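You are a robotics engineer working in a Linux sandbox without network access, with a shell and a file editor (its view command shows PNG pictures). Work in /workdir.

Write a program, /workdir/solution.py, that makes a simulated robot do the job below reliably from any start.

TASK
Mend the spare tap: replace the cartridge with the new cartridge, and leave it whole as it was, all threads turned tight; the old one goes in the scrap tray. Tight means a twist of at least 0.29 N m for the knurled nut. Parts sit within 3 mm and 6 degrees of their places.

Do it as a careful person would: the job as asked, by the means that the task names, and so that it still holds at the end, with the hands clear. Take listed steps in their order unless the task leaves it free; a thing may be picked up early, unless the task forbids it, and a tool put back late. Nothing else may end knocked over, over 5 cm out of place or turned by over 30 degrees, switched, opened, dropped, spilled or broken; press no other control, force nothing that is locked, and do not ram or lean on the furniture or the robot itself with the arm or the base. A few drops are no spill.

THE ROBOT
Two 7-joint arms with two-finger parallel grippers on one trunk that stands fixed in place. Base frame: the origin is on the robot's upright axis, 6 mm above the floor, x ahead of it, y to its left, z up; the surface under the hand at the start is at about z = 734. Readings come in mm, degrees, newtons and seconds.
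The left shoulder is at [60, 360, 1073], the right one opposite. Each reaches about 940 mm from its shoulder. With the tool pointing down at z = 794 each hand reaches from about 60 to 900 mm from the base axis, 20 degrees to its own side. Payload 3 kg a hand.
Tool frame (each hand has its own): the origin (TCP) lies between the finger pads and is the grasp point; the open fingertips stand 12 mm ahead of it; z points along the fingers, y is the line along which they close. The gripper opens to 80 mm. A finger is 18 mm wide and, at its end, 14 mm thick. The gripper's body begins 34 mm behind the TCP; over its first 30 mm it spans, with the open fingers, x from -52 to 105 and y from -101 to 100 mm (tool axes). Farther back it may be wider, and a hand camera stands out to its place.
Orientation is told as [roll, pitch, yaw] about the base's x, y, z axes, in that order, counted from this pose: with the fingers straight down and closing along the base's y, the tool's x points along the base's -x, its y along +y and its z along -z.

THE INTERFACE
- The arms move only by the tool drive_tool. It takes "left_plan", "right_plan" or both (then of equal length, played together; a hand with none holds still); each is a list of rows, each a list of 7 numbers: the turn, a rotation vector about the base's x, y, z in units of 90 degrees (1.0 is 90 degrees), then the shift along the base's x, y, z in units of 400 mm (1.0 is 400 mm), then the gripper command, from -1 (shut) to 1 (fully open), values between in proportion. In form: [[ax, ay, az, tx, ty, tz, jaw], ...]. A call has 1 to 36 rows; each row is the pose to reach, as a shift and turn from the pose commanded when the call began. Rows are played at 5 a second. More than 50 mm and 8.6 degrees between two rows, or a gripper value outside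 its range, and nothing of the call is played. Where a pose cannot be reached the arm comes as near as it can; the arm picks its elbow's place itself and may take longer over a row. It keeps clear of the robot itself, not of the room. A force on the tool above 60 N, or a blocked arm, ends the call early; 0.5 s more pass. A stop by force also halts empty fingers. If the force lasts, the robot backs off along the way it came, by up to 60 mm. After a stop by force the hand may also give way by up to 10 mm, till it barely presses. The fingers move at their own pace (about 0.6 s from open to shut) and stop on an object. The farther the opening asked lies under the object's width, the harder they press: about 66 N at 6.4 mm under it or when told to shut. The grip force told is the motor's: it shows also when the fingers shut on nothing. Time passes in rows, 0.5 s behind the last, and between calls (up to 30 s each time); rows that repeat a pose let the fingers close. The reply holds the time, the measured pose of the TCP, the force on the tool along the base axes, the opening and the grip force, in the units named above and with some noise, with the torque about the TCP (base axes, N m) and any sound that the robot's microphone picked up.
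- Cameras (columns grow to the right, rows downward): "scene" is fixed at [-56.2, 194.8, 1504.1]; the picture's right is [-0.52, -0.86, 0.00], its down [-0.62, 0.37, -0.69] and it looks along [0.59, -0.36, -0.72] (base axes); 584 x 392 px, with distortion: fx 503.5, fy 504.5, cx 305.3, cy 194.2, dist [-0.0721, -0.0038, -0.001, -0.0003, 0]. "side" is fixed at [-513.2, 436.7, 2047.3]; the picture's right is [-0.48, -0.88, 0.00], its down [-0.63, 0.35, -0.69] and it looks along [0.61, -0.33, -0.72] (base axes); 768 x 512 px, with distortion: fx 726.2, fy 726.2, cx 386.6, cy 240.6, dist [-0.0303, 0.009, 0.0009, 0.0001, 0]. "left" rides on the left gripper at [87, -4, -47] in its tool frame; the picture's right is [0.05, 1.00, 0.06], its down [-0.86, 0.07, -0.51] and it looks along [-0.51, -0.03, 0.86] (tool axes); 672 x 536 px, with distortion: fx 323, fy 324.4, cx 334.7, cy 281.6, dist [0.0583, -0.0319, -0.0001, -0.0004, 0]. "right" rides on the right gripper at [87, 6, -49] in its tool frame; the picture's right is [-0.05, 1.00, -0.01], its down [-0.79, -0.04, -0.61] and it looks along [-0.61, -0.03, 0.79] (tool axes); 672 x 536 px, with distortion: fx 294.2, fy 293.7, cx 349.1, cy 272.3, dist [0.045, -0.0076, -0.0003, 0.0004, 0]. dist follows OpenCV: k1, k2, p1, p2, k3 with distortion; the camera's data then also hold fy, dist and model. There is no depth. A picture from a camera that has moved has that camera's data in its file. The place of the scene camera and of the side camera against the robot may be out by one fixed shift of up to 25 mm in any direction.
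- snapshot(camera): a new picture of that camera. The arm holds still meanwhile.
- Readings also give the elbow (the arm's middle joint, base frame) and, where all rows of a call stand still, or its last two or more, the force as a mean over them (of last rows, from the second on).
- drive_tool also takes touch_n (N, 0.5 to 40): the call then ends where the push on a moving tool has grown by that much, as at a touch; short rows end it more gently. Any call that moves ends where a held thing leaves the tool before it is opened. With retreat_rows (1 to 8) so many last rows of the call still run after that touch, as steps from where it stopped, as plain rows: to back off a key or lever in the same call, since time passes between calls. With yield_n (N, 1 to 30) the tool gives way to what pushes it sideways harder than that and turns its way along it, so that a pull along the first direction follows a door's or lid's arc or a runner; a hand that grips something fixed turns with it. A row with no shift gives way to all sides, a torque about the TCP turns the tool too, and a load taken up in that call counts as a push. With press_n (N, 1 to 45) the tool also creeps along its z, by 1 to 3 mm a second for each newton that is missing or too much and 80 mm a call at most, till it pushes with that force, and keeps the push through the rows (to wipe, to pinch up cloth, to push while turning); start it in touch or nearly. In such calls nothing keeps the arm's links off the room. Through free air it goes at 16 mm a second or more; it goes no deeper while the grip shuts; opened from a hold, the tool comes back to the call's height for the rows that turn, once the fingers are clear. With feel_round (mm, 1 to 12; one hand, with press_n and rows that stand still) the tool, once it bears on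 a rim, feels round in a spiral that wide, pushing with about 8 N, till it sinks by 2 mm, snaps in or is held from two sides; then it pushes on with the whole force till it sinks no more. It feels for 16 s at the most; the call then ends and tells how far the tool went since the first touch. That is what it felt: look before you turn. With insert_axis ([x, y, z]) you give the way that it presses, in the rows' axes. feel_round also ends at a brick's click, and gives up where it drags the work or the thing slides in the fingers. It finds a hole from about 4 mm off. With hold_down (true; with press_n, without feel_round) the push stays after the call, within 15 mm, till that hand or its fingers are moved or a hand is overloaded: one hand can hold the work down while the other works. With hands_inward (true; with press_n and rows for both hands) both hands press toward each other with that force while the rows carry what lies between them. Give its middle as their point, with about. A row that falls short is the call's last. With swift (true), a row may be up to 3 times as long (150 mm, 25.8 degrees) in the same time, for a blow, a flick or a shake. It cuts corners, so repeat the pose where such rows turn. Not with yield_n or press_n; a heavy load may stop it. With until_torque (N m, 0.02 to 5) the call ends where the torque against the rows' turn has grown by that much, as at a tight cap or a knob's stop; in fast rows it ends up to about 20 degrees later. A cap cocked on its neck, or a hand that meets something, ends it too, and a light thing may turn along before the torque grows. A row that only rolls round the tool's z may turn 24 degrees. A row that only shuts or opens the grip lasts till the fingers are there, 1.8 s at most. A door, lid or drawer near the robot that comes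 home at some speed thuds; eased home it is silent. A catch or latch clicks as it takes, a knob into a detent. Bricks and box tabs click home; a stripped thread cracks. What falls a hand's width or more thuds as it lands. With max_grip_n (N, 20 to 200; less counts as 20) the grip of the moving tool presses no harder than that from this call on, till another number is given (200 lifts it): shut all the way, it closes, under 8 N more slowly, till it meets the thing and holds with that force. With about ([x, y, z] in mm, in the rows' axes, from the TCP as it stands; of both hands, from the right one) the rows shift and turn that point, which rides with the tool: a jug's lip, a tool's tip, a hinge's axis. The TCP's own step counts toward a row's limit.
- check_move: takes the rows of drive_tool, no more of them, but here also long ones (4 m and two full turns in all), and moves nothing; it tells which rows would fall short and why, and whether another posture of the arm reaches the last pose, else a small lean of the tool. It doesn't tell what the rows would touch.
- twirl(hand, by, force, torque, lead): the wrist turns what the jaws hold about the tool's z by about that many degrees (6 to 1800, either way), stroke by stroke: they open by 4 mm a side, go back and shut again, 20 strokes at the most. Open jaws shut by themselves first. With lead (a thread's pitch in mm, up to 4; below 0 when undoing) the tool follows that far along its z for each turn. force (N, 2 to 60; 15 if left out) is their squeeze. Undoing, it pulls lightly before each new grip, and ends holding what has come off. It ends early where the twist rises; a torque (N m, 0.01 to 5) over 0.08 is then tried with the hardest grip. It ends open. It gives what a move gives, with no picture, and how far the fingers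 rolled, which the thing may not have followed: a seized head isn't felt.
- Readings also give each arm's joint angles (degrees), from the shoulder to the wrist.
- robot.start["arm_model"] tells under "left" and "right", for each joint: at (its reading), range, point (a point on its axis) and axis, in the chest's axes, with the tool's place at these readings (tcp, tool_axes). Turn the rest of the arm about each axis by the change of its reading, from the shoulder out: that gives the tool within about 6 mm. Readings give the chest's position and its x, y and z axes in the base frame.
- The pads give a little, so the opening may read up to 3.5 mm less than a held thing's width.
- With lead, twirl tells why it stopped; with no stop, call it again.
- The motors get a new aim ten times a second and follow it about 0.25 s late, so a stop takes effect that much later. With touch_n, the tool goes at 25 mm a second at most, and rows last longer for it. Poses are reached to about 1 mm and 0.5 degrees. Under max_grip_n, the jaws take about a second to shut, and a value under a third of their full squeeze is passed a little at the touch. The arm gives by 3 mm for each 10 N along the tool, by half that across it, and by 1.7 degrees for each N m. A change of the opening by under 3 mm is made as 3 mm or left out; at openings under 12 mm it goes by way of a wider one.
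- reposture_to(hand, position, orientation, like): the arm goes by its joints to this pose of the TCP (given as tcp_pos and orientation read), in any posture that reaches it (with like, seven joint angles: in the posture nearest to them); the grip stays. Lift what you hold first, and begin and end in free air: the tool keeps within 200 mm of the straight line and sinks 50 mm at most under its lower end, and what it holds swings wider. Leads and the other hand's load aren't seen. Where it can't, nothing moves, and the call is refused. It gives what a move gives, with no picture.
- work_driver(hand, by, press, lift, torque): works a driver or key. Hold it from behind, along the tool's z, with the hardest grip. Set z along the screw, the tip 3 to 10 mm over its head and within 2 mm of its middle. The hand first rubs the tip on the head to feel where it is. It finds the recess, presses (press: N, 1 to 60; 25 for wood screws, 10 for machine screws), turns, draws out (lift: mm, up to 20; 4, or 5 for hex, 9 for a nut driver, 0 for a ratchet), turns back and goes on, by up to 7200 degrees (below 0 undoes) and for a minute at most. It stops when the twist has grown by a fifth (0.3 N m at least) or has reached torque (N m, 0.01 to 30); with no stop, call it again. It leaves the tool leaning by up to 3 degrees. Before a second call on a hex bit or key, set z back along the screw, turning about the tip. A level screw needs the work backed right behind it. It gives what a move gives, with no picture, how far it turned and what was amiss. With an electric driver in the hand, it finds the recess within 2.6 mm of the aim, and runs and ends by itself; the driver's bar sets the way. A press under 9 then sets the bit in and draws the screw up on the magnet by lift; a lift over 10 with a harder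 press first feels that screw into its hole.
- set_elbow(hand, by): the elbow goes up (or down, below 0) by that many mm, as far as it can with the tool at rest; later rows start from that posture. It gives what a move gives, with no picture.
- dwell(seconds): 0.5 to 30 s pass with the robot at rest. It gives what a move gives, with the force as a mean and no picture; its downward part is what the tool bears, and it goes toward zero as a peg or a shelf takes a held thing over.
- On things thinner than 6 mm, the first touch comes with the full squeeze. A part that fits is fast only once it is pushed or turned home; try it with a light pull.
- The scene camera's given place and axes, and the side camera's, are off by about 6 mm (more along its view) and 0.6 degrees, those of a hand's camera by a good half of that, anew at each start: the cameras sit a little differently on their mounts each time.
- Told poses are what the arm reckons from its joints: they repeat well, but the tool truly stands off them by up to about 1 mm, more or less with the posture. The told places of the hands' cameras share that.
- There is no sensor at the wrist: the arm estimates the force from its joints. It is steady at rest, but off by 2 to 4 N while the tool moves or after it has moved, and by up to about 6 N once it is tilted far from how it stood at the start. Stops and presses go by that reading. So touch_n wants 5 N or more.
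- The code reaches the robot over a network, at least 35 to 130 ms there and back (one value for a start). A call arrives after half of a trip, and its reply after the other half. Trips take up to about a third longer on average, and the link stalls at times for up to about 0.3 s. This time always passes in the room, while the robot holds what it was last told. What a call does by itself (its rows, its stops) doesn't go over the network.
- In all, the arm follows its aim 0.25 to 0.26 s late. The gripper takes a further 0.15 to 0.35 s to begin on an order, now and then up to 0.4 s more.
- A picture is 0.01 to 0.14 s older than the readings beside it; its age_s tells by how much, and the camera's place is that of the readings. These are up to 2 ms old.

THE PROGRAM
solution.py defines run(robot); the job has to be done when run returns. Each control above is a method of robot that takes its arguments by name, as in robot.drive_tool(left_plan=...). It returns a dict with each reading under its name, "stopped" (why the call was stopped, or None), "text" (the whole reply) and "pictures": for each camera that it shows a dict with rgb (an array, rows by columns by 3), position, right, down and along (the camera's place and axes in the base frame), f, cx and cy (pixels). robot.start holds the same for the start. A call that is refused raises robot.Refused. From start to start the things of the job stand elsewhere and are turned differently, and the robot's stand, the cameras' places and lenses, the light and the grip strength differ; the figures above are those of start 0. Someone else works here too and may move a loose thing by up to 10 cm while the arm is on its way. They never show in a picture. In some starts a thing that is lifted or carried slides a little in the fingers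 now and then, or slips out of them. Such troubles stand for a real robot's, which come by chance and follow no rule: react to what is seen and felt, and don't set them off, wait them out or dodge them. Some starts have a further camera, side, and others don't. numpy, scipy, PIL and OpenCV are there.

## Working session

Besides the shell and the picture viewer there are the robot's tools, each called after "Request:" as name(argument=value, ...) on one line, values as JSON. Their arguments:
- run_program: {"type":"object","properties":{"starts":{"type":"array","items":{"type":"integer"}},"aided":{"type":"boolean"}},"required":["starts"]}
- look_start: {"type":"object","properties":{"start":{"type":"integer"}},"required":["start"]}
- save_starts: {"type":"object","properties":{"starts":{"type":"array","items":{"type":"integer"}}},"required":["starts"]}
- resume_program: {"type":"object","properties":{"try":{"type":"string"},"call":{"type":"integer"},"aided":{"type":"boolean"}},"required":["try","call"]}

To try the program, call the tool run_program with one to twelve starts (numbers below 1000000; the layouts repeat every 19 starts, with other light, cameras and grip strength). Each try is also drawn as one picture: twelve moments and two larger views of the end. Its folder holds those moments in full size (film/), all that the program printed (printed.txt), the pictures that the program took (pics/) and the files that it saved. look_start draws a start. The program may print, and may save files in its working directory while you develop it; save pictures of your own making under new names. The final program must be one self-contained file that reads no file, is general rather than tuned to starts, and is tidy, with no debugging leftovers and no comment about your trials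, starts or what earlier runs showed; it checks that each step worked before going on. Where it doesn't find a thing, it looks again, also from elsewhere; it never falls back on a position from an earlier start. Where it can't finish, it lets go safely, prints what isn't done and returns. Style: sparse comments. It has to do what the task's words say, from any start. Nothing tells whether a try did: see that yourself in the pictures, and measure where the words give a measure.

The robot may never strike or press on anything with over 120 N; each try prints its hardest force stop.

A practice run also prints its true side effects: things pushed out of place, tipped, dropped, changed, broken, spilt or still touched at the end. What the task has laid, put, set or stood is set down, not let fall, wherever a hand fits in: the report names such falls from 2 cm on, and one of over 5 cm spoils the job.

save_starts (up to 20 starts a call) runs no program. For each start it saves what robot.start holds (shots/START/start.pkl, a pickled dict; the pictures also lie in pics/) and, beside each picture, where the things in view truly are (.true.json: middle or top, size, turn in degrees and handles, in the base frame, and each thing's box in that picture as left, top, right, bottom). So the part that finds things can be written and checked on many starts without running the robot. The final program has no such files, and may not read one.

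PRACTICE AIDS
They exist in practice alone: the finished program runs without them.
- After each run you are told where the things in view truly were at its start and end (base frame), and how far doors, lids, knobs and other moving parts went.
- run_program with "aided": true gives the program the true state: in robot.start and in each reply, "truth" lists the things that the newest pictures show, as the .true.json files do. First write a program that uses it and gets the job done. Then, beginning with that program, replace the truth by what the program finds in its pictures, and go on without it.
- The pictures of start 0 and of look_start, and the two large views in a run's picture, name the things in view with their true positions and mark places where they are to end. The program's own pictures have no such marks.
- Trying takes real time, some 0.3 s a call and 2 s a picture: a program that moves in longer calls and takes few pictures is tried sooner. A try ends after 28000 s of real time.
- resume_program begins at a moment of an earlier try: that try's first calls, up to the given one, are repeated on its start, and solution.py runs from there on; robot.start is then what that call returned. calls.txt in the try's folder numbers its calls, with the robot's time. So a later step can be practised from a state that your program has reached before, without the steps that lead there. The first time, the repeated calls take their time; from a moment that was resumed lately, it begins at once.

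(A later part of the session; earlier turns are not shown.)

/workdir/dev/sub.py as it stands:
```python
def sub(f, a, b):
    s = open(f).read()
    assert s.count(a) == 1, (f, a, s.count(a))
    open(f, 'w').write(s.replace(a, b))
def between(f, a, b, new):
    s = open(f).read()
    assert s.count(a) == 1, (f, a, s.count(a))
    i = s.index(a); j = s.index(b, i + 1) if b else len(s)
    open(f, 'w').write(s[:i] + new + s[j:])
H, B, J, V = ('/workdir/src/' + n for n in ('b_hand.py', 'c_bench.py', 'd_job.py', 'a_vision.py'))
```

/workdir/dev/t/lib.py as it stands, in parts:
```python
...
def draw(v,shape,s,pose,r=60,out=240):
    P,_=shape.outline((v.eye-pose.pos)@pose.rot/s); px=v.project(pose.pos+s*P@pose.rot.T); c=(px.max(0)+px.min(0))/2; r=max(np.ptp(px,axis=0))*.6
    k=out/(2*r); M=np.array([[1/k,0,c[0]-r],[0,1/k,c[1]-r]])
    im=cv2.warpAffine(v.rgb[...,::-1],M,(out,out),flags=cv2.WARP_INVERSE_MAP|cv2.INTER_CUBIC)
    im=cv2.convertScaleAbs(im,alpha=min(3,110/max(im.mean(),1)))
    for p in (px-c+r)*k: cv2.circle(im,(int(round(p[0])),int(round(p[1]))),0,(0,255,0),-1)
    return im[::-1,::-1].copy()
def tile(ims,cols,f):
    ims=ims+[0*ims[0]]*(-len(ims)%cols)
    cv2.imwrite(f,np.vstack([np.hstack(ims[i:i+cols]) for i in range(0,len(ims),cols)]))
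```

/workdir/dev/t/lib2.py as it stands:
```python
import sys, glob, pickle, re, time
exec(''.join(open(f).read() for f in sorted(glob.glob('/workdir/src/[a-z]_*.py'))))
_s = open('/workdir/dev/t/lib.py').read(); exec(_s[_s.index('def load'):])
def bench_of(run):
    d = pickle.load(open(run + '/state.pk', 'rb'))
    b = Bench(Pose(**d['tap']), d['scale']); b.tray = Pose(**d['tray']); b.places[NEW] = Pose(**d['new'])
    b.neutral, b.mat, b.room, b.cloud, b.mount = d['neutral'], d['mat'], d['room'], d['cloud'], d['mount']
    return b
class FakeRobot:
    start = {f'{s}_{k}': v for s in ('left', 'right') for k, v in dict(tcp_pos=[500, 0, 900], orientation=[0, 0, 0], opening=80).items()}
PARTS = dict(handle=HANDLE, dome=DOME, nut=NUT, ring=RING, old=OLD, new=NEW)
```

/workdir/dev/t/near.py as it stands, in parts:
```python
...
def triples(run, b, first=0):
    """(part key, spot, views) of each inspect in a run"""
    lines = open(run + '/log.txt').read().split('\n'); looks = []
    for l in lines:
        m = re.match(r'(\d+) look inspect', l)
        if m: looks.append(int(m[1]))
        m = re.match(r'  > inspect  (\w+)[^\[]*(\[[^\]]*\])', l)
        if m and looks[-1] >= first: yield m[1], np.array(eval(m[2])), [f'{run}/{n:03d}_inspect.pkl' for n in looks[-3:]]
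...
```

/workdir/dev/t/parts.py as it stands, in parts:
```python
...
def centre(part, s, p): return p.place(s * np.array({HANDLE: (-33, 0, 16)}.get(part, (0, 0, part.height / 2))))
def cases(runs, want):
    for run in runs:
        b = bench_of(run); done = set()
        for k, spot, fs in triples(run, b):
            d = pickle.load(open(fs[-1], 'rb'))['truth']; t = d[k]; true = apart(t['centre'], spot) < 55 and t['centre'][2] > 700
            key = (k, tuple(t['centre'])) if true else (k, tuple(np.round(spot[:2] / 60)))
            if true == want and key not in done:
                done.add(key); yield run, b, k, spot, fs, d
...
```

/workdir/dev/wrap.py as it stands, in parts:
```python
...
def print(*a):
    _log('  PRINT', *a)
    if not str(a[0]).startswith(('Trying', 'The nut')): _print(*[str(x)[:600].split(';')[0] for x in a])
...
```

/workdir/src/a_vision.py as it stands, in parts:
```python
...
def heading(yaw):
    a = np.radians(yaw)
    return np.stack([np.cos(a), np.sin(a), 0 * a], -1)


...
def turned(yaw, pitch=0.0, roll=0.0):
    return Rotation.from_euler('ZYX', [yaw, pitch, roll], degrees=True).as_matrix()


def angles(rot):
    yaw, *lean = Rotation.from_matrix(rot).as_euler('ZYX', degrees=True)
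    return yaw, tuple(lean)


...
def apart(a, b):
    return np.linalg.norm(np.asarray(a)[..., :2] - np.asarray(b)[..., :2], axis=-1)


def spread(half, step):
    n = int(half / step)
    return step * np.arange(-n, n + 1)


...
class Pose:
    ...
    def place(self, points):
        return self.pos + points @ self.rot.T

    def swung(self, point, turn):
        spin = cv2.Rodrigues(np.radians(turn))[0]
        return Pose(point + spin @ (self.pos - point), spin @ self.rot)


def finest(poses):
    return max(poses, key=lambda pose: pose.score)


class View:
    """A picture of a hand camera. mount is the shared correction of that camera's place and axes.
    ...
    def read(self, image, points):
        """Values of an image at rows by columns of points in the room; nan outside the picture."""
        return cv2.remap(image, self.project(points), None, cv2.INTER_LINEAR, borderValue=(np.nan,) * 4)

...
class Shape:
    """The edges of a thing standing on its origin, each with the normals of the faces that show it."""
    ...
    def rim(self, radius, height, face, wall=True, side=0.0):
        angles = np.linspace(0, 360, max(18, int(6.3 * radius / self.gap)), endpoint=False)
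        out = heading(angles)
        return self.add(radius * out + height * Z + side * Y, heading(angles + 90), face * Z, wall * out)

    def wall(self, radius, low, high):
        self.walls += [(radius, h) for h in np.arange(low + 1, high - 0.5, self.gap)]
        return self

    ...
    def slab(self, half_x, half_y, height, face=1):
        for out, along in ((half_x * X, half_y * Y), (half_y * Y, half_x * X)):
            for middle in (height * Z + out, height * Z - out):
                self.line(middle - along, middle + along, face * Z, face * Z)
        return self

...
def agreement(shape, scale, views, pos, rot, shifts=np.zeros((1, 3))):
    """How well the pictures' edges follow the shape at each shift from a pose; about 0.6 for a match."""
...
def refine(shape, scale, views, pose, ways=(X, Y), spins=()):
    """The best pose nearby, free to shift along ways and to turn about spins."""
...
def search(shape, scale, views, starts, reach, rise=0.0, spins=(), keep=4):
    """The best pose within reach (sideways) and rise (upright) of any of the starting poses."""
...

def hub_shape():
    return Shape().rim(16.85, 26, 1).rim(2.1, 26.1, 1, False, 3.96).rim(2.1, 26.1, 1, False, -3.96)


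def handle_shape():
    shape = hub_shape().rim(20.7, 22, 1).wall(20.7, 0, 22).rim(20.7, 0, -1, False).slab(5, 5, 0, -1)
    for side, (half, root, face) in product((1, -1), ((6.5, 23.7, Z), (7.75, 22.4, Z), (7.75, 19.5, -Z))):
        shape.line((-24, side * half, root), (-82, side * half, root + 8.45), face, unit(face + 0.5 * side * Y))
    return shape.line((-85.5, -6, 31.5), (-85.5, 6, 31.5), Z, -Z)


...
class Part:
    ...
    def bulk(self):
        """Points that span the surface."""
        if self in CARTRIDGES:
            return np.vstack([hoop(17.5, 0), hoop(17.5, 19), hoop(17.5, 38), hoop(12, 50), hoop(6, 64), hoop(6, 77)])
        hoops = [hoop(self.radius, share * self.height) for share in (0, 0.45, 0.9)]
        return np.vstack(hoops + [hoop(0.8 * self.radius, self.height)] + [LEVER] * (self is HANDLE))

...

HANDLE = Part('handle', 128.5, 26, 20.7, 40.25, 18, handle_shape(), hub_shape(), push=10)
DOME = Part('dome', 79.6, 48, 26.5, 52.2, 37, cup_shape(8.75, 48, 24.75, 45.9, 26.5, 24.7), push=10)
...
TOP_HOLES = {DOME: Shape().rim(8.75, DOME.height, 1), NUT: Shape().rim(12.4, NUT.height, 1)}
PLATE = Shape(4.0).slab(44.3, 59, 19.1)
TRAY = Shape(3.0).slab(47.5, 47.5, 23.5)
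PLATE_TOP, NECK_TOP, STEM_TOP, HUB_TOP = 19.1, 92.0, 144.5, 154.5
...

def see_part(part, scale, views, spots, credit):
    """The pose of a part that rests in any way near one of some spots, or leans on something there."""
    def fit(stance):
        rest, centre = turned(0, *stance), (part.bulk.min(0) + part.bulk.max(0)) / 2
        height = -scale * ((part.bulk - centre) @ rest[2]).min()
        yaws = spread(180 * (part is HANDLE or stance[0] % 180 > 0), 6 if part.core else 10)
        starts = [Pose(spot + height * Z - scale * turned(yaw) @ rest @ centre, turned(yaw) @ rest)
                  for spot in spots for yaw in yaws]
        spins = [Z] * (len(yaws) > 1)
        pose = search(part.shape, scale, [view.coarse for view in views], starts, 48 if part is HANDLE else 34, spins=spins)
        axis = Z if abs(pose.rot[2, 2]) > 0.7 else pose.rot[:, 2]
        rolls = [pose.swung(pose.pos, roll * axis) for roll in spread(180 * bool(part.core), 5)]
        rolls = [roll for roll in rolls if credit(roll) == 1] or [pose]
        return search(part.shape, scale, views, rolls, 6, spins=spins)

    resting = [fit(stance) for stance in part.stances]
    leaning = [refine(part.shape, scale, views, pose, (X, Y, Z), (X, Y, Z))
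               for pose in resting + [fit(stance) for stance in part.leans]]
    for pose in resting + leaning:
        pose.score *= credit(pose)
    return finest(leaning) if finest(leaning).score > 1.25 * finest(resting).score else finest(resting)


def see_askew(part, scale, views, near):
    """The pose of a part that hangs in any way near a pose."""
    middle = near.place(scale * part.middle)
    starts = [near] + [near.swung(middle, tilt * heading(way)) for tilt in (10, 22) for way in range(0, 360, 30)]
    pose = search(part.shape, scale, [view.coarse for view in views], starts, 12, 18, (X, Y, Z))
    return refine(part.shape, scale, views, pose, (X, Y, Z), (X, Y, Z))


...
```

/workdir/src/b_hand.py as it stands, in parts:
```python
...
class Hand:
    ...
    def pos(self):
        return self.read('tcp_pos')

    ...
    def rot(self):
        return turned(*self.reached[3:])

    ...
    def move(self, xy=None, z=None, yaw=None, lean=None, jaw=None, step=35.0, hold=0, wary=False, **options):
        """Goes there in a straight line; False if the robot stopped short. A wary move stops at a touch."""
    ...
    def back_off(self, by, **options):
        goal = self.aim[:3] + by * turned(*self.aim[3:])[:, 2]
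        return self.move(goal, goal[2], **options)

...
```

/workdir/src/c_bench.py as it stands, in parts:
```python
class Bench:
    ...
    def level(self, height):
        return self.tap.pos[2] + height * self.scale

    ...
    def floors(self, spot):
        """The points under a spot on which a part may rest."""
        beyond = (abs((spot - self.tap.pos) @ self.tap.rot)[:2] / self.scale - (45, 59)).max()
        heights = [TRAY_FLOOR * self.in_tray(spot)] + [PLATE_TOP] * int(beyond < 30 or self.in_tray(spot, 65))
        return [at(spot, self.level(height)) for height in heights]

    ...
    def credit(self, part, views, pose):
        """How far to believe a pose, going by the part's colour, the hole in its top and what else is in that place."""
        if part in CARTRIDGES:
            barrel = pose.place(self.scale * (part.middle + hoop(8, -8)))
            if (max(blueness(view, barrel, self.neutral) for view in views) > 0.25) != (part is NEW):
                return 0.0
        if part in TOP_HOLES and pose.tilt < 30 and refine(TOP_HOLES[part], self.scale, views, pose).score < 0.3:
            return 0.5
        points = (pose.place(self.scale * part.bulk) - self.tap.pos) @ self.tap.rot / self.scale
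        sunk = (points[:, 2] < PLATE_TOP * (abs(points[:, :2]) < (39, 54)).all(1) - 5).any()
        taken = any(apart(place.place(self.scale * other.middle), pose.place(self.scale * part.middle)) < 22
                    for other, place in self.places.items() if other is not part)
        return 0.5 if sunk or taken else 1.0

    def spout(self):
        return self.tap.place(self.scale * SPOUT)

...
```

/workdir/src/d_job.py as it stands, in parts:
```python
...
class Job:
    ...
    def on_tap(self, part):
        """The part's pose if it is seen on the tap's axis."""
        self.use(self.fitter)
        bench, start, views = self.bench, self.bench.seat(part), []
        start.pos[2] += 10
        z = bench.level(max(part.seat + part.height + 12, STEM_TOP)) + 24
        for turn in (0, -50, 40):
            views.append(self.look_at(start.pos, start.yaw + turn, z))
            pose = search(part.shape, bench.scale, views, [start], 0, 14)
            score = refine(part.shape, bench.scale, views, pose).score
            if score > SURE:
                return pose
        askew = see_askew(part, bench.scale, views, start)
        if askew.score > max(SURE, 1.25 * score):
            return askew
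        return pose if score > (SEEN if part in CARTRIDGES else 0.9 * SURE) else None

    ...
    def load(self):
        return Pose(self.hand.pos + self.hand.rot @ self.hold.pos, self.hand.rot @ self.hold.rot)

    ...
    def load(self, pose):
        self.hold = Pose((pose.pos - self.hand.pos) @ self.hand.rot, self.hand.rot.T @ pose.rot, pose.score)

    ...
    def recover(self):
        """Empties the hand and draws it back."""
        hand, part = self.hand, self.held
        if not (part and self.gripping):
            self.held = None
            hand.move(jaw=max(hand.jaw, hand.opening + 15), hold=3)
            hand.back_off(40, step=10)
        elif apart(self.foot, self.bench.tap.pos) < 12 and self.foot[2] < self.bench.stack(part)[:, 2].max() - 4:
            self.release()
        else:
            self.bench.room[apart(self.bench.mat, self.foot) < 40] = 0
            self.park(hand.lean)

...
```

View /workdir/runs/030_start66/film.png

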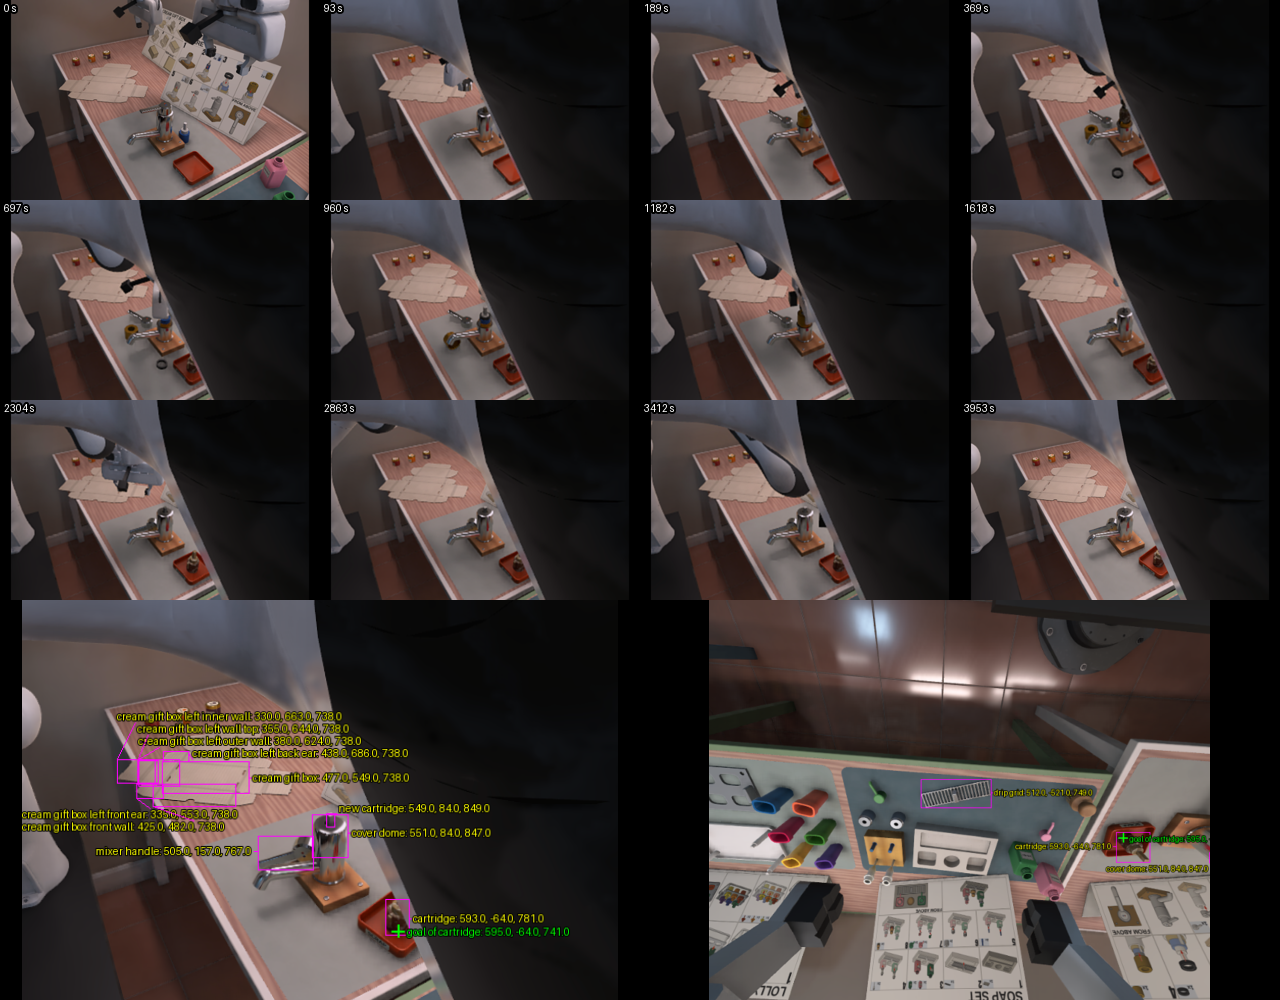

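```bash
cd /workdir && cat dev/t/near.py | head -40; cat dev/t/parts2.py; ls runs | tr '\n' ' ' | cut -c1-3000; df -h /workdir | tail -1
```

```text
exec(open('/workdir/dev/t/lib2.py').read())
def triples(run, b, first=0):
    """(part key, spot, views) of each inspect in a run"""
    lines = open(run + '/log.txt').read().split('\n'); looks = []
    for l in lines:
        m = re.match(r'(\d+) look inspect', l)
        if m: looks.append(int(m[1]))
        m = re.match(r'  > inspect  (\w+)[^\[]*(\[[^\]]*\])', l)
        if m and looks[-1] >= first: yield m[1], np.array(eval(m[2])), [f'{run}/{n:03d}_inspect.pkl' for n in looks[-3:]]
def crop(v, p, r=70, out=230):
    c = v.project(p); k = out / (2 * r * v.f / np.linalg.norm(p - v.eye)); M = np.array([[1 / k, 0, c[0] - out / 2 / k], [0, 1 / k, c[1] - out / 2 / k]])
    return cv2.warpAffine(v.rgb[..., ::-1], M, (out, out), flags=cv2.WARP_INVERSE_MAP | cv2.INTER_CUBIC)
if __name__ == '__main__' and 'near' in sys.argv[0]:
    ims = []
    for s, k, p in ((27, 'old', (588, 8, 809)), (28, 'old', (597, -104, 764)), (29, 'old', (531, -72, 757)), (31, 'old', (359, 25, 761)), (26, 'dome', (496, 197, 771)), (32, 'ring', (411, -47, 738)), (31, 'new', (632, -204, 752)), (27, 'new', (539, -45, 771))):
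        run = f'runs/023_start{s}'; b = bench_of(run); p = np.array(p, float)
        ts = [t for t in triples(run, b) if t[0] == k][:7]
        print(s, k, [int(apart(t[1], p)) for t in ts])
        t = min(ts, key=lambda t: apart(t[1], p))
        ims += [crop(load(f, b.mount), p, 70 if k == 'old' else 130) for f in t[2]]
    tile(ims, 6, 'my/m.png')
"""parts2.py true|false tag runs : see_part on the inspects of runs; SRC env picks the source folder"""
import os
_l=open('/workdir/dev/t/lib2.py').read().replace('/workdir/src/',os.environ.get('SRC','/workdir/src')+'/')
exec(_l); exec(open('/workdir/dev/t/near.py').read().split("if __name__")[0].split('\n',1)[1])
exec(open('/workdir/dev/t/parts.py').read().split("if 'parts'")[0].split('\n',2)[2])
n=0
for run, b, k, spot, fs, d in cases(sys.argv[2:], sys.argv[1] == 'true'):
    if sys.argv[1]=='false':
        n+=1
        if apart(spot,b.tap.pos)>170 or k=='old': 
            if n%5: continue
    vs = [load(f, b.mount) for f in fs]; t0 = time.time(); t = d[k]
    if hasattr(b,'spout'): vs=[View(v.picture,v.mount,[b.spout()]) for v in vs]
    p = see_part(PARTS[k], b.scale, vs, b.floors(spot), partial(b.credit,PARTS[k],vs)); c = centre(PARTS[k], b.scale, p)
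    print(run[5:8]+'_'+run[-2:], fs[-1].split('/')[-1].split('_')[0], k, f"s{p.score:.2f} t{p.tilt:.0f}/{t['tilt']} e{np.linalg.norm(c - t['centre']):.0f} {time.time() - t0:.0f}s", flush=True)
002_start0 003_start0 004_start0 005_start0 006_start0 007_start0 008_start0 009_start0 011_start1 011_start2 011_start3 012_start1 012_start10 012_start11 012_start12 012_start13 012_start2 012_start4 012_start5 012_start6 012_start7 012_start8 012_start9 013_start11 014_start11 015_start0 016_start14 016_start15 017_start11 018_start14 019_start14 020_start15 020_start16 020_start17 020_start18 020_start19 020_start20 020_start21 020_start22 020_start23 020_start24 020_start25 020_start26 021_start23 022_start23 023_start23 023_start26 023_start27 023_start28 023_start29 023_start30 023_start31 023_start32 024_start33 024_start34 024_start35 024_start36 024_start37 024_start38 024_start39 024_start40 024_start41 024_start42 024_start43 024_start44 025_start42 026_start42 027_start42 027_start45 027_start46 027_start47 027_start48 027_start49 027_start50 027_start51 028_start52 028_start53 028_start54 028_start55 028_start56 028_start57 028_start58 028_start59 028_start60 028_start61 028_start62 028_start63 029_start64 029_start65 029_start66 029_start67 029_start68 029_start69 029_start70 029_start71 030_start66 030_start68 030_start72 030_start73 030_start74 030_start75 030_start76 030_start77 
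/dev/vda        252G   11G   71G  14% /
```

```bash
cd /workdir && cat > dev/t/hub.py <<'EOF'
exec(open('/workdir/dev/t/near.py').read().split("if __name__")[0])
exec(open('/workdir/dev/t/parts.py').read().split("if 'parts'")[0].split('\n',2)[2])
HUB = hub_shape().rim(20.7, 22, 1).wall(20.7, 0, 22).rim(20.7, 0, -1, False)
runs = sorted(glob.glob('runs/02[3-9]_*') + glob.glob('runs/030_*'))
n=0
for run, b, k, spot, fs, d in cases(runs, sys.argv[1] == 'true'):
    if k != 'handle': continue
    n+=1
    if sys.argv[1]=='false' and n%3: continue
    vs = [View(load(f, b.mount).picture, b.mount, [b.spout()]) for f in fs]; t0 = time.time(); t = d[k]
    p = see_part(PARTS[k], b.scale, vs, b.floors(spot), partial(b.credit,PARTS[k],vs)); c = centre(PARTS[k], b.scale, p)
    print(run[5:8]+'_'+run[-2:], fs[-1].split('/')[-1].split('_')[0], f"s{p.score:.2f} hub{agreement(HUB,b.scale,vs,p.pos,p.rot)[0]:.2f}/{refine(HUB,b.scale,vs,p).score:.2f} t{p.tilt:.0f}/{t['tilt']} e{np.linalg.norm(c - t['centre']):.0f} {time.time() - t0:.0f}s", flush=True)
EOF
cat dev/t/parts.py | head -30
export OMP_NUM_THREADS=1 OPENBLAS_NUM_THREADS=1; (timeout 560 python3 dev/t/hub.py true > /tmp/ht.txt 2>&1 &  timeout 560 python3 dev/t/hub.py false > /tmp/hf.txt 2>&1; wait); cat /tmp/ht.txt; echo; cat /tmp/hf.txt
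```

```text
"""parts.py true|false runs : see_part on the inspects of runs"""
exec(open('/workdir/dev/t/near.py').read().split("if __name__")[0])
def centre(part, s, p): return p.place(s * np.array({HANDLE: (-33, 0, 16)}.get(part, (0, 0, part.height / 2))))
def cases(runs, want):
    for run in runs:
        b = bench_of(run); done = set()
        for k, spot, fs in triples(run, b):
            d = pickle.load(open(fs[-1], 'rb'))['truth']; t = d[k]; true = apart(t['centre'], spot) < 55 and t['centre'][2] > 700
            key = (k, tuple(t['centre'])) if true else (k, tuple(np.round(spot[:2] / 60)))
            if true == want and key not in done:
                done.add(key); yield run, b, k, spot, fs, d
if 'parts' in sys.argv[0]:
  for run, b, k, spot, fs, d in cases(sys.argv[2:], sys.argv[1] == 'true'):
    vs = [load(f, b.mount) for f in fs]; t0 = time.time(); t = d[k]
    p = see_part(PARTS[k], b.scale, vs, b.floors(spot)); c = centre(PARTS[k], b.scale, p)
    near = min((apart(x['centre'], c), n) for n, x in d.items() if n != k)
    print(run[-2:], fs[-1].split('/')[-1][:3], k, f"s{p.score:.2f} t{p.tilt:.0f}/{t['tilt']} err {np.linalg.norm(c - t['centre']):.1f}" if sys.argv[1] == 'true' else f's{p.score:.2f} t{p.tilt:.0f} {near[1]} {near[0]:.0f}', f'{time.time() - t0:.0f}s', flush=True)
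023_26 079 s0.38 hub0.45/0.45 t0/0 e1 47s
Traceback (most recent call last):
  File "/workdir/dev/t/hub.py", line 6, in <module>
    for run, b, k, spot, fs, d in cases(runs, sys.argv[1] == 'true'):
                                  ~~~~~^^^^^^^^^^^^^^^^^^^^^^^^^^^^^
  File "<string>", line 4, in cases
  File "<string>", line 5, in bench_of
FileNotFoundError: [Errno 2] No such file or directory: 'runs/025_start42/state.pk'

023_23 641 s0.21 hub0.12/0.12 t90/0 e771 80s
023_23 703 s0.16 hub-0.02/-0.01 t0/0 e874 34s
024_37 380 s0.16 hub0.10/0.10 t90/0 e141 50s
Traceback (most recent call last):
  File "/workdir/dev/t/hub.py", line 6, in <module>
    for run, b, k, spot, fs, d in cases(runs, sys.argv[1] == 'true'):
                                  ~~~~~^^^^^^^^^^^^^^^^^^^^^^^^^^^^^
  File "<string>", line 4, in cases
  File "<string>", line 5, in bench_of
FileNotFoundError: [Errno 2] No such file or directory: 'runs/025_start42/state.pk'
```

```bash
cd /workdir && sed -i "s|^n=0|import os; runs=[r for r in runs if os.path.exists(r+'/state.pk')][1:]; n=0|; s|n%3|n%2|" dev/t/hub.py && export OMP_NUM_THREADS=1 OPENBLAS_NUM_THREADS=1; (timeout 1500 python3 dev/t/hub.py true > /tmp/ht.txt 2>&1 &  timeout 1500 python3 dev/t/hub.py false > /tmp/hf.txt 2>&1; wait); cat /tmp/ht.txt; echo; cat /tmp/hf.txt
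```

```text
Still running in the background as job /tmp/bash_jobs.1000/f69af7b10298 (pid 9948).
```

```bash
cat /tmp/ht.txt; echo; cat /tmp/hf.txt
```

```text
023_26 079 s0.38 hub0.45/0.45 t0/0 e1 47s
027_45 079 s0.39 hub0.35/0.35 t176/176 e1 47s
027_45 521 s0.40 hub0.35/0.35 t176/176 e1 48s
027_45 569 s0.36 hub0.31/0.31 t90/90 e0 46s
027_45 603 s0.35 hub0.35/0.35 t0/0 e1 47s
027_46 075 s0.43 hub0.50/0.50 t0/0 e1 43s
027_50 081 s0.37 hub0.38/0.38 t176/174 e1 54s
027_50 1088 s0.33 hub0.35/0.35 t0/0 e1 54s
028_57 076 s0.29 hub0.21/0.21 t89/90 e1 43s
028_60 617 s0.44 hub0.45/0.45 t0/0 e1 42s
028_62 442 s0.35 hub0.36/0.36 t176/176 e1 31s
028_62 477 s0.30 hub0.23/0.23 t90/90 e1 45s
029_65 077 s0.40 hub0.43/0.43 t0/0 e1 51s
029_70 078 s0.30 hub0.25/0.26 t90/90 e2 51s
030_66 774 s0.18 hub0.10/0.10 t90/89 e31 75s
030_72 374 s0.37 hub0.39/0.39 t0/0 e0 44s

024_37 380 s0.16 hub0.10/0.10 t90/0 e141 49s
027_45 515 s0.23 hub0.03/0.05 t90/176 e442 84s
028_52 347 s0.37 hub0.47/0.47 t0/0 e1 62s
028_57 121 s0.20 hub0.15/0.15 t90/90 e522 40s
028_57 461 s0.21 hub0.24/0.24 t90/90 e234 75s
028_57 566 s0.16 hub0.05/0.05 t90/90 e55 41s
028_57 778 s0.18 hub0.11/0.12 t95/90 e39 70s
028_60 611 s0.21 hub0.12/0.12 t90/0 e196 42s
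029_64 590 s0.25 hub0.31/0.31 t176/0 e6 51s
030_66 822 s0.22 hub0.01/0.01 t90/89 e197 75s
030_66 984 s0.26 hub0.15/0.18 t90/89 e339 42s
030_66 1161 s0.33 hub0.15/0.16 t94/89 e285 75s
```

```bash
cd /workdir && cat > dev/t/hub2.py <<'EOF'
exec(open('/workdir/dev/t/near.py').read().split("if __name__")[0])
exec(open('/workdir/dev/t/parts.py').read().split("if 'parts'")[0].split('\n',2)[2])
HUB = hub_shape().rim(20.7, 22, 1).wall(20.7, 0, 22).rim(20.7, 0, -1, False).slab(5, 5, 0, -1)
run='runs/030_start66'; b=bench_of(run); ims=[]
true = None
for k,spot,fs in triples(run,b):
    if k!='handle' or apart(spot,(525,152))>60: continue
    vs = [View(load(f, b.mount).picture, b.mount, [b.spout()]) for f in fs]
    st = [Pose(np.array([542.1,150.3,780.8]), turned(y,0,90)@turned(r)) for y in range(0,360,10) for r in range(0,360,10)]
    if true is None:
        st=[p for p in st if np.linalg.norm(centre(HANDLE,b.scale,p)-(505,157,767))<12]
        true = search(HANDLE.shape,b.scale,vs,st,4,4,(X,Y,Z)); print(true.pos, angles(true.rot), true.score, b.tap.pos, b.scale)
    p=refine(HANDLE.shape,b.scale,vs,true,(X,Y,Z),(X,Y,Z))
    print(fs[-1], spot, round(p.score,2), round(agreement(HUB,b.scale,vs,p.pos,p.rot)[0],2), round(agreement(HANDLE.shape,b.scale,[v.coarse for v in vs],p.pos,p.rot)[0],2), b.credit(HANDLE,vs,p))
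    if len(ims)<6: ims+=[draw(v,HANDLE.shape,b.scale,p,out=220) for v in vs]
tile(ims,6,'my/m.png')
EOF
python3 dev/t/hub2.py
```

```text
[541.76558587 150.33636948 781.37912353] (np.float64(-37.44943396435478), (np.float64(-28.986642007212957), np.float64(89.03080937775019))) 0.26838549971580505 [550.91402726  83.9305196  738.16502939] 1.0565306542536004
runs/030_start66/774_inspect.pkl [532.9 131.9 751.2] 0.28 0.28 0.19 0.5
runs/030_start66/802_inspect.pkl [532.9 131.9 751.2] 0.27 0.27 0.19 0.5
runs/030_start66/814_inspect.pkl [478.9 164.9 751.2] 0.29 0.33 0.2 1.0
runs/030_start66/905_inspect.pkl [532.9 131.9 751.2] 0.29 0.27 0.21 0.5
runs/030_start66/917_inspect.pkl [478.9 164.9 751.2] 0.31 0.34 0.23 1.0
runs/030_start66/946_inspect.pkl [538.9 134.9 751.2] 0.28 0.28 0.19 1.0
runs/030_start66/952_inspect.pkl [475.9 164.9 751.2] 0.3 0.33 0.2 1.0
runs/030_start66/1010_inspect.pkl [532.9 131.9 751.2] 0.29 0.28 0.2 1.0
runs/030_start66/1016_inspect.pkl [478.9 164.9 751.2] 0.3 0.34 0.22 1.0
runs/030_start66/1045_inspect.pkl [532.9 140.9 751.2] 0.29 0.27 0.19 1.0
runs/030_start66/1051_inspect.pkl [472.9 164.9 751.2] 0.32 0.34 0.22 1.0
runs/030_start66/1096_inspect.pkl [532.9 134.9 751.2] 0.28 0.28 0.18 1.0
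runs/030_start66/1114_inspect.pkl [475.9 164.9 751.2] 0.31 0.34 0.22 1.0
runs/030_start66/1149_inspect.pkl [475.9 164.9 751.2] 0.31 0.33 0.2 1.0
runs/030_start66/1155_inspect.pkl [532.9 140.9 751.2] 0.29 0.29 0.2 1.0
runs/030_start66/1220_inspect.pkl [532.9 131.9 751.2] 0.27 0.28 0.19 0.5
runs/030_start66/1238_inspect.pkl [478.9 164.9 751.2] 0.3 0.34 0.21 1.0
runs/030_start66/1267_inspect.pkl [472.9 164.9 751.2] 0.3 0.33 0.22 1.0
runs/030_start66/1273_inspect.pkl [532.9 140.9 751.2] 0.28 0.26 0.21 0.5
```

View /workdir/my/m.png

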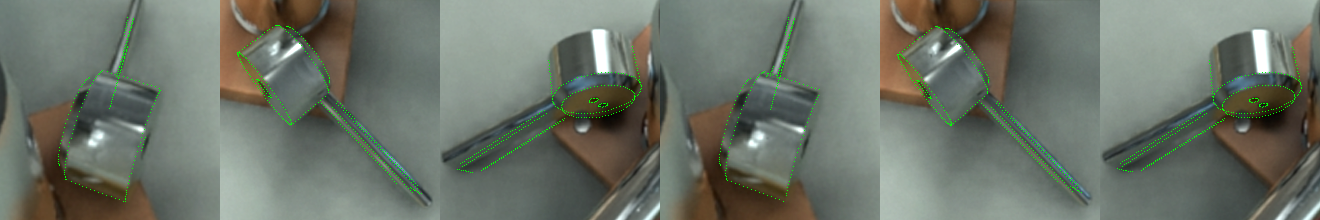

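```bash
cd /workdir && cat > dev/t/hub2.py <<'EOF'
exec(open('/workdir/dev/t/near.py').read().split("if __name__")[0])
exec(open('/workdir/dev/t/parts.py').read().split("if 'parts'")[0].split('\n',2)[2])
HUB = hub_shape().rim(20.7, 22, 1).wall(20.7, 0, 22).rim(20.7, 0, -1, False).slab(5, 5, 0, -1)
run='runs/030_start66'; b=bench_of(run); ims=[]; scale=b.scale; part=HANDLE; n=0
for k,spot,fs in triples(run,b):
    if k!='handle' or apart(spot,(525,152))>60: continue
    n+=1
    if n>4: break
    vs = [View(load(f, b.mount).picture, b.mount, [b.spout()]) for f in fs]
    st = [Pose(np.array([541.8,150.3,781]), turned(-37.4+y,r,90)) for y in (-4,0,4) for r in range(-30,0,3)]
    p = search(HANDLE.shape,b.scale,vs,st,4,4,(X,Y,Z))
    print(fs[-1], spot, p.pos.round(1), np.round(angles(p.rot)[0]),np.round(angles(p.rot)[1]), round(p.score,2), round(agreement(HUB,b.scale,vs,p.pos,p.rot)[0],2), round(agreement(HANDLE.shape,b.scale,[v.coarse for v in vs],p.pos,p.rot)[0],2), b.credit(HANDLE,vs,p))
    stance=(-23,90)
    rest, cen = turned(0, *stance), (part.bulk.min(0) + part.bulk.max(0)) / 2
    height = -scale * ((part.bulk - cen) @ rest[2]).min()
    starts = [Pose(sp + height * Z - scale * turned(yaw) @ rest @ cen, turned(yaw) @ rest) for sp in b.floors(spot) for yaw in spread(180,6)]
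    res=[search(part.shape,scale,[v.coarse for v in vs],[s],48,spins=[Z],keep=1) for s in starts]
    res.sort(key=lambda p:-p.score)
    print([(np.round(q.pos).tolist(), round(q.score,2)) for q in res[:5]], [(i,round(q.score,2),q.pos.round()) for i,q in enumerate(res) if apart(q.pos,p.pos)<8])
EOF
python3 dev/t/hub2.py 2>&1 | sed 's/np.float64//g'
```

```text
runs/030_start66/774_inspect.pkl [532.9 131.9 751.2] [541.9 150.3 781.3] -38.0 [-23.  89.] 0.29 0.28 0.17 1.0
[([553.0, 192.0, 779.0], (0.21)), ([554.0, 186.0, 779.0], (0.21)), ([553.0, 190.0, 779.0], (0.21)), ([589.0, 183.0, 779.0], (0.2)), ([567.0, 197.0, 779.0], (0.19))] [(5, (0.19), array([544., 151., 779.])), (17, (0.17), array([546., 152., 799.])), (22, (0.17), array([544., 148., 779.])), (37, (0.14), array([541., 146., 779.])), (87, (0.09), array([543., 146., 799.]))]
runs/030_start66/802_inspect.pkl [532.9 131.9 751.2] [541.7 150.3 781.2] -38.0 [-24.  89.] 0.29 0.27 0.18 1.0
[([554.0, 187.0, 779.0], (0.22)), ([554.0, 190.0, 779.0], (0.21)), ([550.0, 185.0, 779.0], (0.21)), ([552.0, 196.0, 779.0], (0.2)), ([552.0, 194.0, 779.0], (0.2))] [(5, (0.2), array([544., 151., 779.])), (6, (0.2), array([544., 151., 779.])), (7, (0.19), array([545., 152., 799.])), (18, (0.17), array([541., 157., 799.])), (89, (0.09), array([543., 146., 799.]))]
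runs/030_start66/814_inspect.pkl [478.9 164.9 751.2] [541.7 150.8 781.2] -39.0 [-24.  90.] 0.31 0.33 0.18 1.0
[([465.0, 169.0, 779.0], (0.24)), ([462.0, 169.0, 799.0], (0.23)), ([462.0, 169.0, 799.0], (0.23)), ([547.0, 196.0, 779.0], (0.23)), ([464.0, 164.0, 779.0], (0.23))] [(17, (0.2), array([543., 151., 779.])), (18, (0.2), array([542., 151., 779.])), (27, (0.17), array([541., 155., 799.])), (38, (0.16), array([538., 157., 799.])), (59, (0.13), array([538., 146., 799.]))]
runs/030_start66/905_inspect.pkl [532.9 131.9 751.2] [541.9 150.2 780.7] -38.0 [-24.  88.] 0.3 0.27 0.19 1.0
[([550.0, 193.0, 779.0], (0.22)), ([551.0, 191.0, 779.0], (0.22)), ([550.0, 185.0, 779.0], (0.2)), ([552.0, 197.0, 779.0], (0.2)), ([546.0, 152.0, 799.0], (0.19))] [(4, (0.19), array([546., 152., 799.])), (5, (0.19), array([546., 152., 799.])), (6, (0.19), array([544., 151., 779.])), (7, (0.19), array([544., 151., 779.])), (10, (0.19), array([542., 151., 779.]))]
```

```bash
cd /workdir && cat > /tmp/e.py <<'EOF'
exec(open('/workdir/dev/sub.py').read())
sub(V,""".rim(20.7, 0, -1, False).slab(5, 5, 0, -1)
""",""".rim(20.7, 0, -1, False).slab(5, 5, 0, -1)
    shape.gap = 4.0  # straight edges are common, so the lever counts for less than the hub
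""")
sub(V,"""    starts = [near] + [near.swung(middle, tilt * heading(way)) for tilt in (10, 22) for way in range(0, 360, 30)]
    pose = search(part.shape, scale, [view.coarse for view in views], starts, 12, 18, (X, Y, Z))
""","""    starts = [near] + [near.swung(middle, tilt * heading(way)) for tilt in (11, 22, 34) for way in range(0, 360, 24)]
    pose = search(part.shape, scale, [view.coarse for view in views], starts, 20, 26, (X, Y, Z))
""")
sub(J,"""        z = bench.level(max(part.seat + part.height + 12, STEM_TOP)) + 24
""","""        z = bench.level(max(part.seat + part.height + 12, STEM_TOP + 20 * bool(self.attempt))) + 24
""")
sub(J,"""        askew = see_askew(part, bench.scale, views, start)
""","""        askew = see_askew(part, bench.scale, views, Pose(start.pos + 10 * Z, start.rot))
""")
sub(J,"""            hand.back_off(40, step=10)
        elif""","""            hand.back_off(40, step=10)
            hand.move(jaw=80)
        elif""")
EOF
python3 /tmp/e.py; sed -i "s|\[1:\]; n=0|[1:]; n=0|" dev/t/hub.py; export OMP_NUM_THREADS=1 OPENBLAS_NUM_THREADS=1; (timeout 570 python3 dev/t/hub.py true > /tmp/ht2.txt 2>&1 &  timeout 570 python3 dev/t/hub.py false > /tmp/hf2.txt 2>&1; wait); cat /tmp/ht2.txt; echo; cat /tmp/hf2.txt
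```

```text
023_26 079 s0.42 hub0.45/0.45 t0/0 e1 37s
027_45 079 s0.38 hub0.35/0.35 t176/176 e1 39s
027_45 521 s0.38 hub0.35/0.35 t176/176 e1 39s
027_45 569 s0.33 hub0.31/0.31 t90/90 e0 39s
027_45 603 s0.35 hub0.35/0.35 t0/0 e1 39s
027_46 075 s0.46 hub0.50/0.50 t0/0 e1 33s
027_50 081 s0.38 hub0.38/0.38 t176/174 e1 42s
027_50 1088 s0.34 hub0.35/0.35 t0/0 e1 42s
028_57 076 s0.24 hub0.22/0.22 t90/90 e2 33s
028_60 617 s0.45 hub0.45/0.45 t0/0 e1 31s
028_62 442 s0.36 hub0.36/0.36 t176/176 e2 23s
028_62 477 s0.27 hub0.23/0.23 t90/90 e1 35s
029_65 077 s0.42 hub0.43/0.43 t0/0 e1 40s
029_70 078 s0.29 hub0.25/0.26 t90/90 e2 40s

024_37 380 s0.15 hub0.16/0.16 t90/0 e137 38s
027_45 515 s0.22 hub0.22/0.22 t90/176 e457 70s
028_52 347 s0.42 hub0.47/0.47 t0/0 e1 48s
028_57 121 s0.18 hub0.15/0.15 t90/90 e523 31s
028_57 461 s0.23 hub0.25/0.25 t90/90 e234 56s
028_57 566 s0.14 hub0.13/0.13 t90/90 e53 31s
028_57 778 s0.18 hub0.20/0.20 t90/90 e102 52s
028_60 611 s0.18 hub0.14/0.14 t90/0 e175 31s
029_64 590 s0.27 hub0.31/0.31 t176/0 e6 39s
030_66 822 s0.23 hub0.23/0.23 t90/89 e244 55s
030_66 984 s0.20 hub0.19/0.19 t90/89 e239 31s
030_66 1161 s0.25 hub0.27/0.27 t90/89 e291 56s
```

```bash
cd /workdir && cat > /tmp/e.py <<'EOF'
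exec(open('/workdir/dev/sub.py').read())
sub(V,"""    shape.gap = 4.0  # straight edges are common, so the lever counts for less than the hub
""","")
EOF
python3 /tmp/e.py; cat > dev/t/hub2.py <<'EOF'
exec(open('/workdir/dev/t/near.py').read().split("if __name__")[0])
exec(open('/workdir/dev/t/parts.py').read().split("if 'parts'")[0].split('\n',2)[2])
HUB = hub_shape().rim(20.7, 22, 1).wall(20.7, 0, 22).rim(20.7, 0, -1, False).slab(5, 5, 0, -1)
for run in ('runs/030_start66','runs/028_start57','runs/028_start62','runs/029_start70','runs/027_start45'):
  b=bench_of(run); scale=b.scale; part=HANDLE; n=0
  for k,spot,fs in triples(run,b):
    t=pickle.load(open(fs[-1], 'rb'))['truth'][k]
    if k!='handle' or apart(spot,t['centre'])>55 or abs(t['tilt']-90)>20: continue
    n+=1
    if n>4: break
    vs = [View(load(f, b.mount).picture, b.mount, [b.spout()]) for f in fs]
    out=[]
    for cv in ([v.coarse for v in vs], [View(v.picture,v.mount,v.ignored,3) for v in vs]):
        t0=time.time()
        starts = [Pose(sp + 20.7*scale * Z - scale * turned(yaw,0,90) @ (13*Z), turned(yaw,0,90)) for sp in b.floors(spot) for yaw in spread(180,10)]
        pose=search(HUB,scale,cv,starts,72,spins=[Z])
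        rolls = [pose.swung(pose.pos, roll * pose.rot[:,2]) for roll in spread(180, 5)]
        rolls = [r for r in rolls if b.credit(HANDLE,vs,r)==1] or [pose]
        p=search(part.shape, scale, vs, rolls, 6, spins=[Z]); p=refine(part.shape, scale, vs, p, (X, Y, Z), (X, Y, Z))
        out.append(f"c{pose.score:.2f} s{p.score:.2f} e{np.linalg.norm(centre(part,scale,p)-t['centre']):.0f} {time.time()-t0:.0f}s")
    print(fs[-1][5:], *out, flush=True)
EOF
python3 dev/t/hub2.py 2>&1 | sed 's/np.float64//g'
```

```text
030_start66/774_inspect.pkl c0.18 s0.16 e101 16s c0.24 s0.27 e2 48s
030_start66/802_inspect.pkl c0.19 s0.08 e93 11s c0.24 s0.29 e1 53s
030_start66/814_inspect.pkl c0.24 s0.26 e191 11s c0.25 s0.31 e1 51s
030_start66/905_inspect.pkl c0.20 s0.15 e13 11s c0.23 s0.30 e1 50s
028_start57/076_inspect.pkl c0.20 s0.08 e96 5s c0.22 s0.29 e1 25s
028_start57/082_inspect.pkl c0.25 s0.09 e99 11s c0.19 s0.22 e95 54s
028_start57/102_inspect.pkl c0.21 s0.08 e54 6s c0.24 s0.30 e2 26s
028_start57/108_inspect.pkl c0.25 s0.09 e99 12s c0.18 s0.21 e94 55s
028_start62/477_inspect.pkl c0.21 s0.20 e124 6s c0.26 s0.30 e1 26s
029_start70/078_inspect.pkl c0.22 s0.10 e33 7s c0.16 s0.18 e133 29s
027_start45/569_inspect.pkl c0.24 s0.16 e44 6s c0.31 s0.37 e1 24s
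```

```bash
cd /workdir && cat > /tmp/e.py <<'EOF'
exec(open('/workdir/dev/sub.py').read())
sub(V,"""def hub_shape():
    return Shape()""","""def cap_shape():
    return Shape()""")
sub(V,"""def handle_shape():
    shape = hub_shape().rim(20.7, 22, 1).wall(20.7, 0, 22).rim(20.7, 0, -1, False).slab(5, 5, 0, -1)
""","""def hub_shape():
    return cap_shape().rim(20.7, 22, 1).wall(20.7, 0, 22).rim(20.7, 0, -1, False).slab(5, 5, 0, -1)


def handle_shape():
    shape = hub_shape()
""")
sub(V,"handle_shape(), hub_shape(), push","handle_shape(), cap_shape(), push")
sub(V,"PLATE = Shape(4.0)","HUB = hub_shape()\nPLATE = Shape(4.0)")
between(V,"def see_part(","def see_askew(",'''def see_part(part, scale, views, spots, credit):
    """The pose of a part that rests in any way near one of some spots, or leans on something there."""
    def fit(stance, shape, rough_views):
        rest, centre = turned(0, *stance), (part.bulk.min(0) + part.bulk.max(0)) / 2
        height = -scale * ((part.bulk - centre) @ rest[2]).min()
        yaws = spread(180 * (part is HANDLE or stance[0] % 180 > 0), 6 if part.core and shape is not HUB else 10)
        starts = [Pose(spot + height * Z - scale * turned(yaw) @ rest @ centre, turned(yaw) @ rest)
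                  for spot in spots for yaw in yaws]
        spins = [Z] * (len(yaws) > 1)
        pose = search(shape, scale, rough_views, starts, 48 if part is HANDLE else 34, spins=spins)
        axis = Z if abs(pose.rot[2, 2]) > 0.7 else pose.rot[:, 2]
        rolls = [pose.swung(pose.pos, roll * axis) for roll in spread(180 * bool(part.core), 5)]
        rolls = [roll for roll in rolls if credit(roll) == 1] or [pose]
        return search(part.shape, scale, views, rolls, 6, spins=spins)

    coarse = [view.coarse for view in views]
    resting, leaning = ([fit(stance, part.shape, coarse) for stance in some] for some in (part.stances, part.leans))
    if part is HANDLE:
        thinned = [View(view.picture, view.mount, view.ignored, 3) for view in views]
        leaning += [fit((0, roll), HUB, thinned) for roll in (90, -90)]
    leaning = [refine(part.shape, scale, views, pose, (X, Y, Z), (X, Y, Z)) for pose in resting + leaning]
    for pose in resting + leaning:
        pose.score *= credit(pose)
    return finest(leaning) if finest(leaning).score > 1.25 * finest(resting).score else finest(resting)


''')
sub(B,"""        points = (pose.place(self.scale * part.bulk) - self.tap.pos)""","""        if part is HANDLE and agreement(HUB, self.scale, views, pose.pos, pose.rot)[0] < 0.18:
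            return 0.5
        points = (pose.place(self.scale * part.bulk) - self.tap.pos)""")
sub(B,"going by the part's colour, the hole in its top and what else is in that place.","going by the part's colour, its telling features and what else is there.")
EOF
python3 /tmp/e.py; sed -n '/^def see_part/,/^def see_held/p' src/a_vision.py | tail -22; export OMP_NUM_THREADS=1 OPENBLAS_NUM_THREADS=1; sed -i "s|^HUB = .*||" dev/t/hub.py; sed -i "s|glob.glob('runs/02\[3-9\]_\*')|glob.glob('runs/02[8-9]_*')|" dev/t/hub.py;  (timeout 1100 python3 dev/t/hub.py true > /tmp/ht2.txt 2>&1 &  timeout 1100 python3 dev/t/hub.py false > /tmp/hf2.txt 2>&1; wait); cat /tmp/ht2.txt; echo; cat /tmp/hf2.txt
```

```text
        return search(part.shape, scale, views, rolls, 6, spins=spins)

    coarse = [view.coarse for view in views]
    resting, leaning = ([fit(stance, part.shape, coarse) for stance in some] for some in (part.stances, part.leans))
    if part is HANDLE:
        thinned = [View(view.picture, view.mount, view.ignored, 3) for view in views]
        leaning += [fit((0, roll), HUB, thinned) for roll in (90, -90)]
    leaning = [refine(part.shape, scale, views, pose, (X, Y, Z), (X, Y, Z)) for pose in resting + leaning]
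    for pose in resting + leaning:
        pose.score *= credit(pose)
    return finest(leaning) if finest(leaning).score > 1.25 * finest(resting).score else finest(resting)


def see_askew(part, scale, views, near):
    """The pose of a part that hangs in any way near a pose."""
    middle = near.place(scale * part.middle)
    starts = [near] + [near.swung(middle, tilt * heading(way)) for tilt in (11, 22, 34) for way in range(0, 360, 24)]
    pose = search(part.shape, scale, [view.coarse for view in views], starts, 20, 26, (X, Y, Z))
    return refine(part.shape, scale, views, pose, (X, Y, Z), (X, Y, Z))


def see_held(part, scale, view, load, pivot):
028_57 076 s0.29 hub0.22/0.22 t89/90 e1 43s
028_60 617 s0.44 hub0.45/0.45 t0/0 e1 42s
028_62 442 s0.35 hub0.36/0.37 t176/176 e1 29s
028_62 477 s0.30 hub0.25/0.25 t90/90 e1 46s
029_65 077 s0.40 hub0.43/0.43 t0/0 e1 49s
029_70 078 s0.30 hub0.26/0.26 t90/90 e2 49s
030_66 774 s0.29 hub0.28/0.28 t89/89 e1 80s
030_72 374 s0.37 hub0.39/0.39 t0/0 e0 44s

028_57 121 s0.21 hub0.18/0.18 t89/90 e486 43s
028_57 461 s0.21 hub0.23/0.23 t90/90 e234 83s
028_57 566 s0.07 hub0.07/0.07 t90/90 e53 41s
028_57 778 s0.12 hub0.22/0.22 t90/90 e96 81s
028_60 611 s0.10 hub0.12/0.12 t90/0 e198 41s
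029_64 590 s0.25 hub0.27/0.27 t176/0 e6 54s
030_66 822 s0.24 hub0.23/0.23 t92/89 e246 80s
030_66 984 s0.28 hub0.21/0.21 t91/89 e288 41s
030_66 1161 s0.32 hub0.18/0.19 t90/89 e285 79s
```

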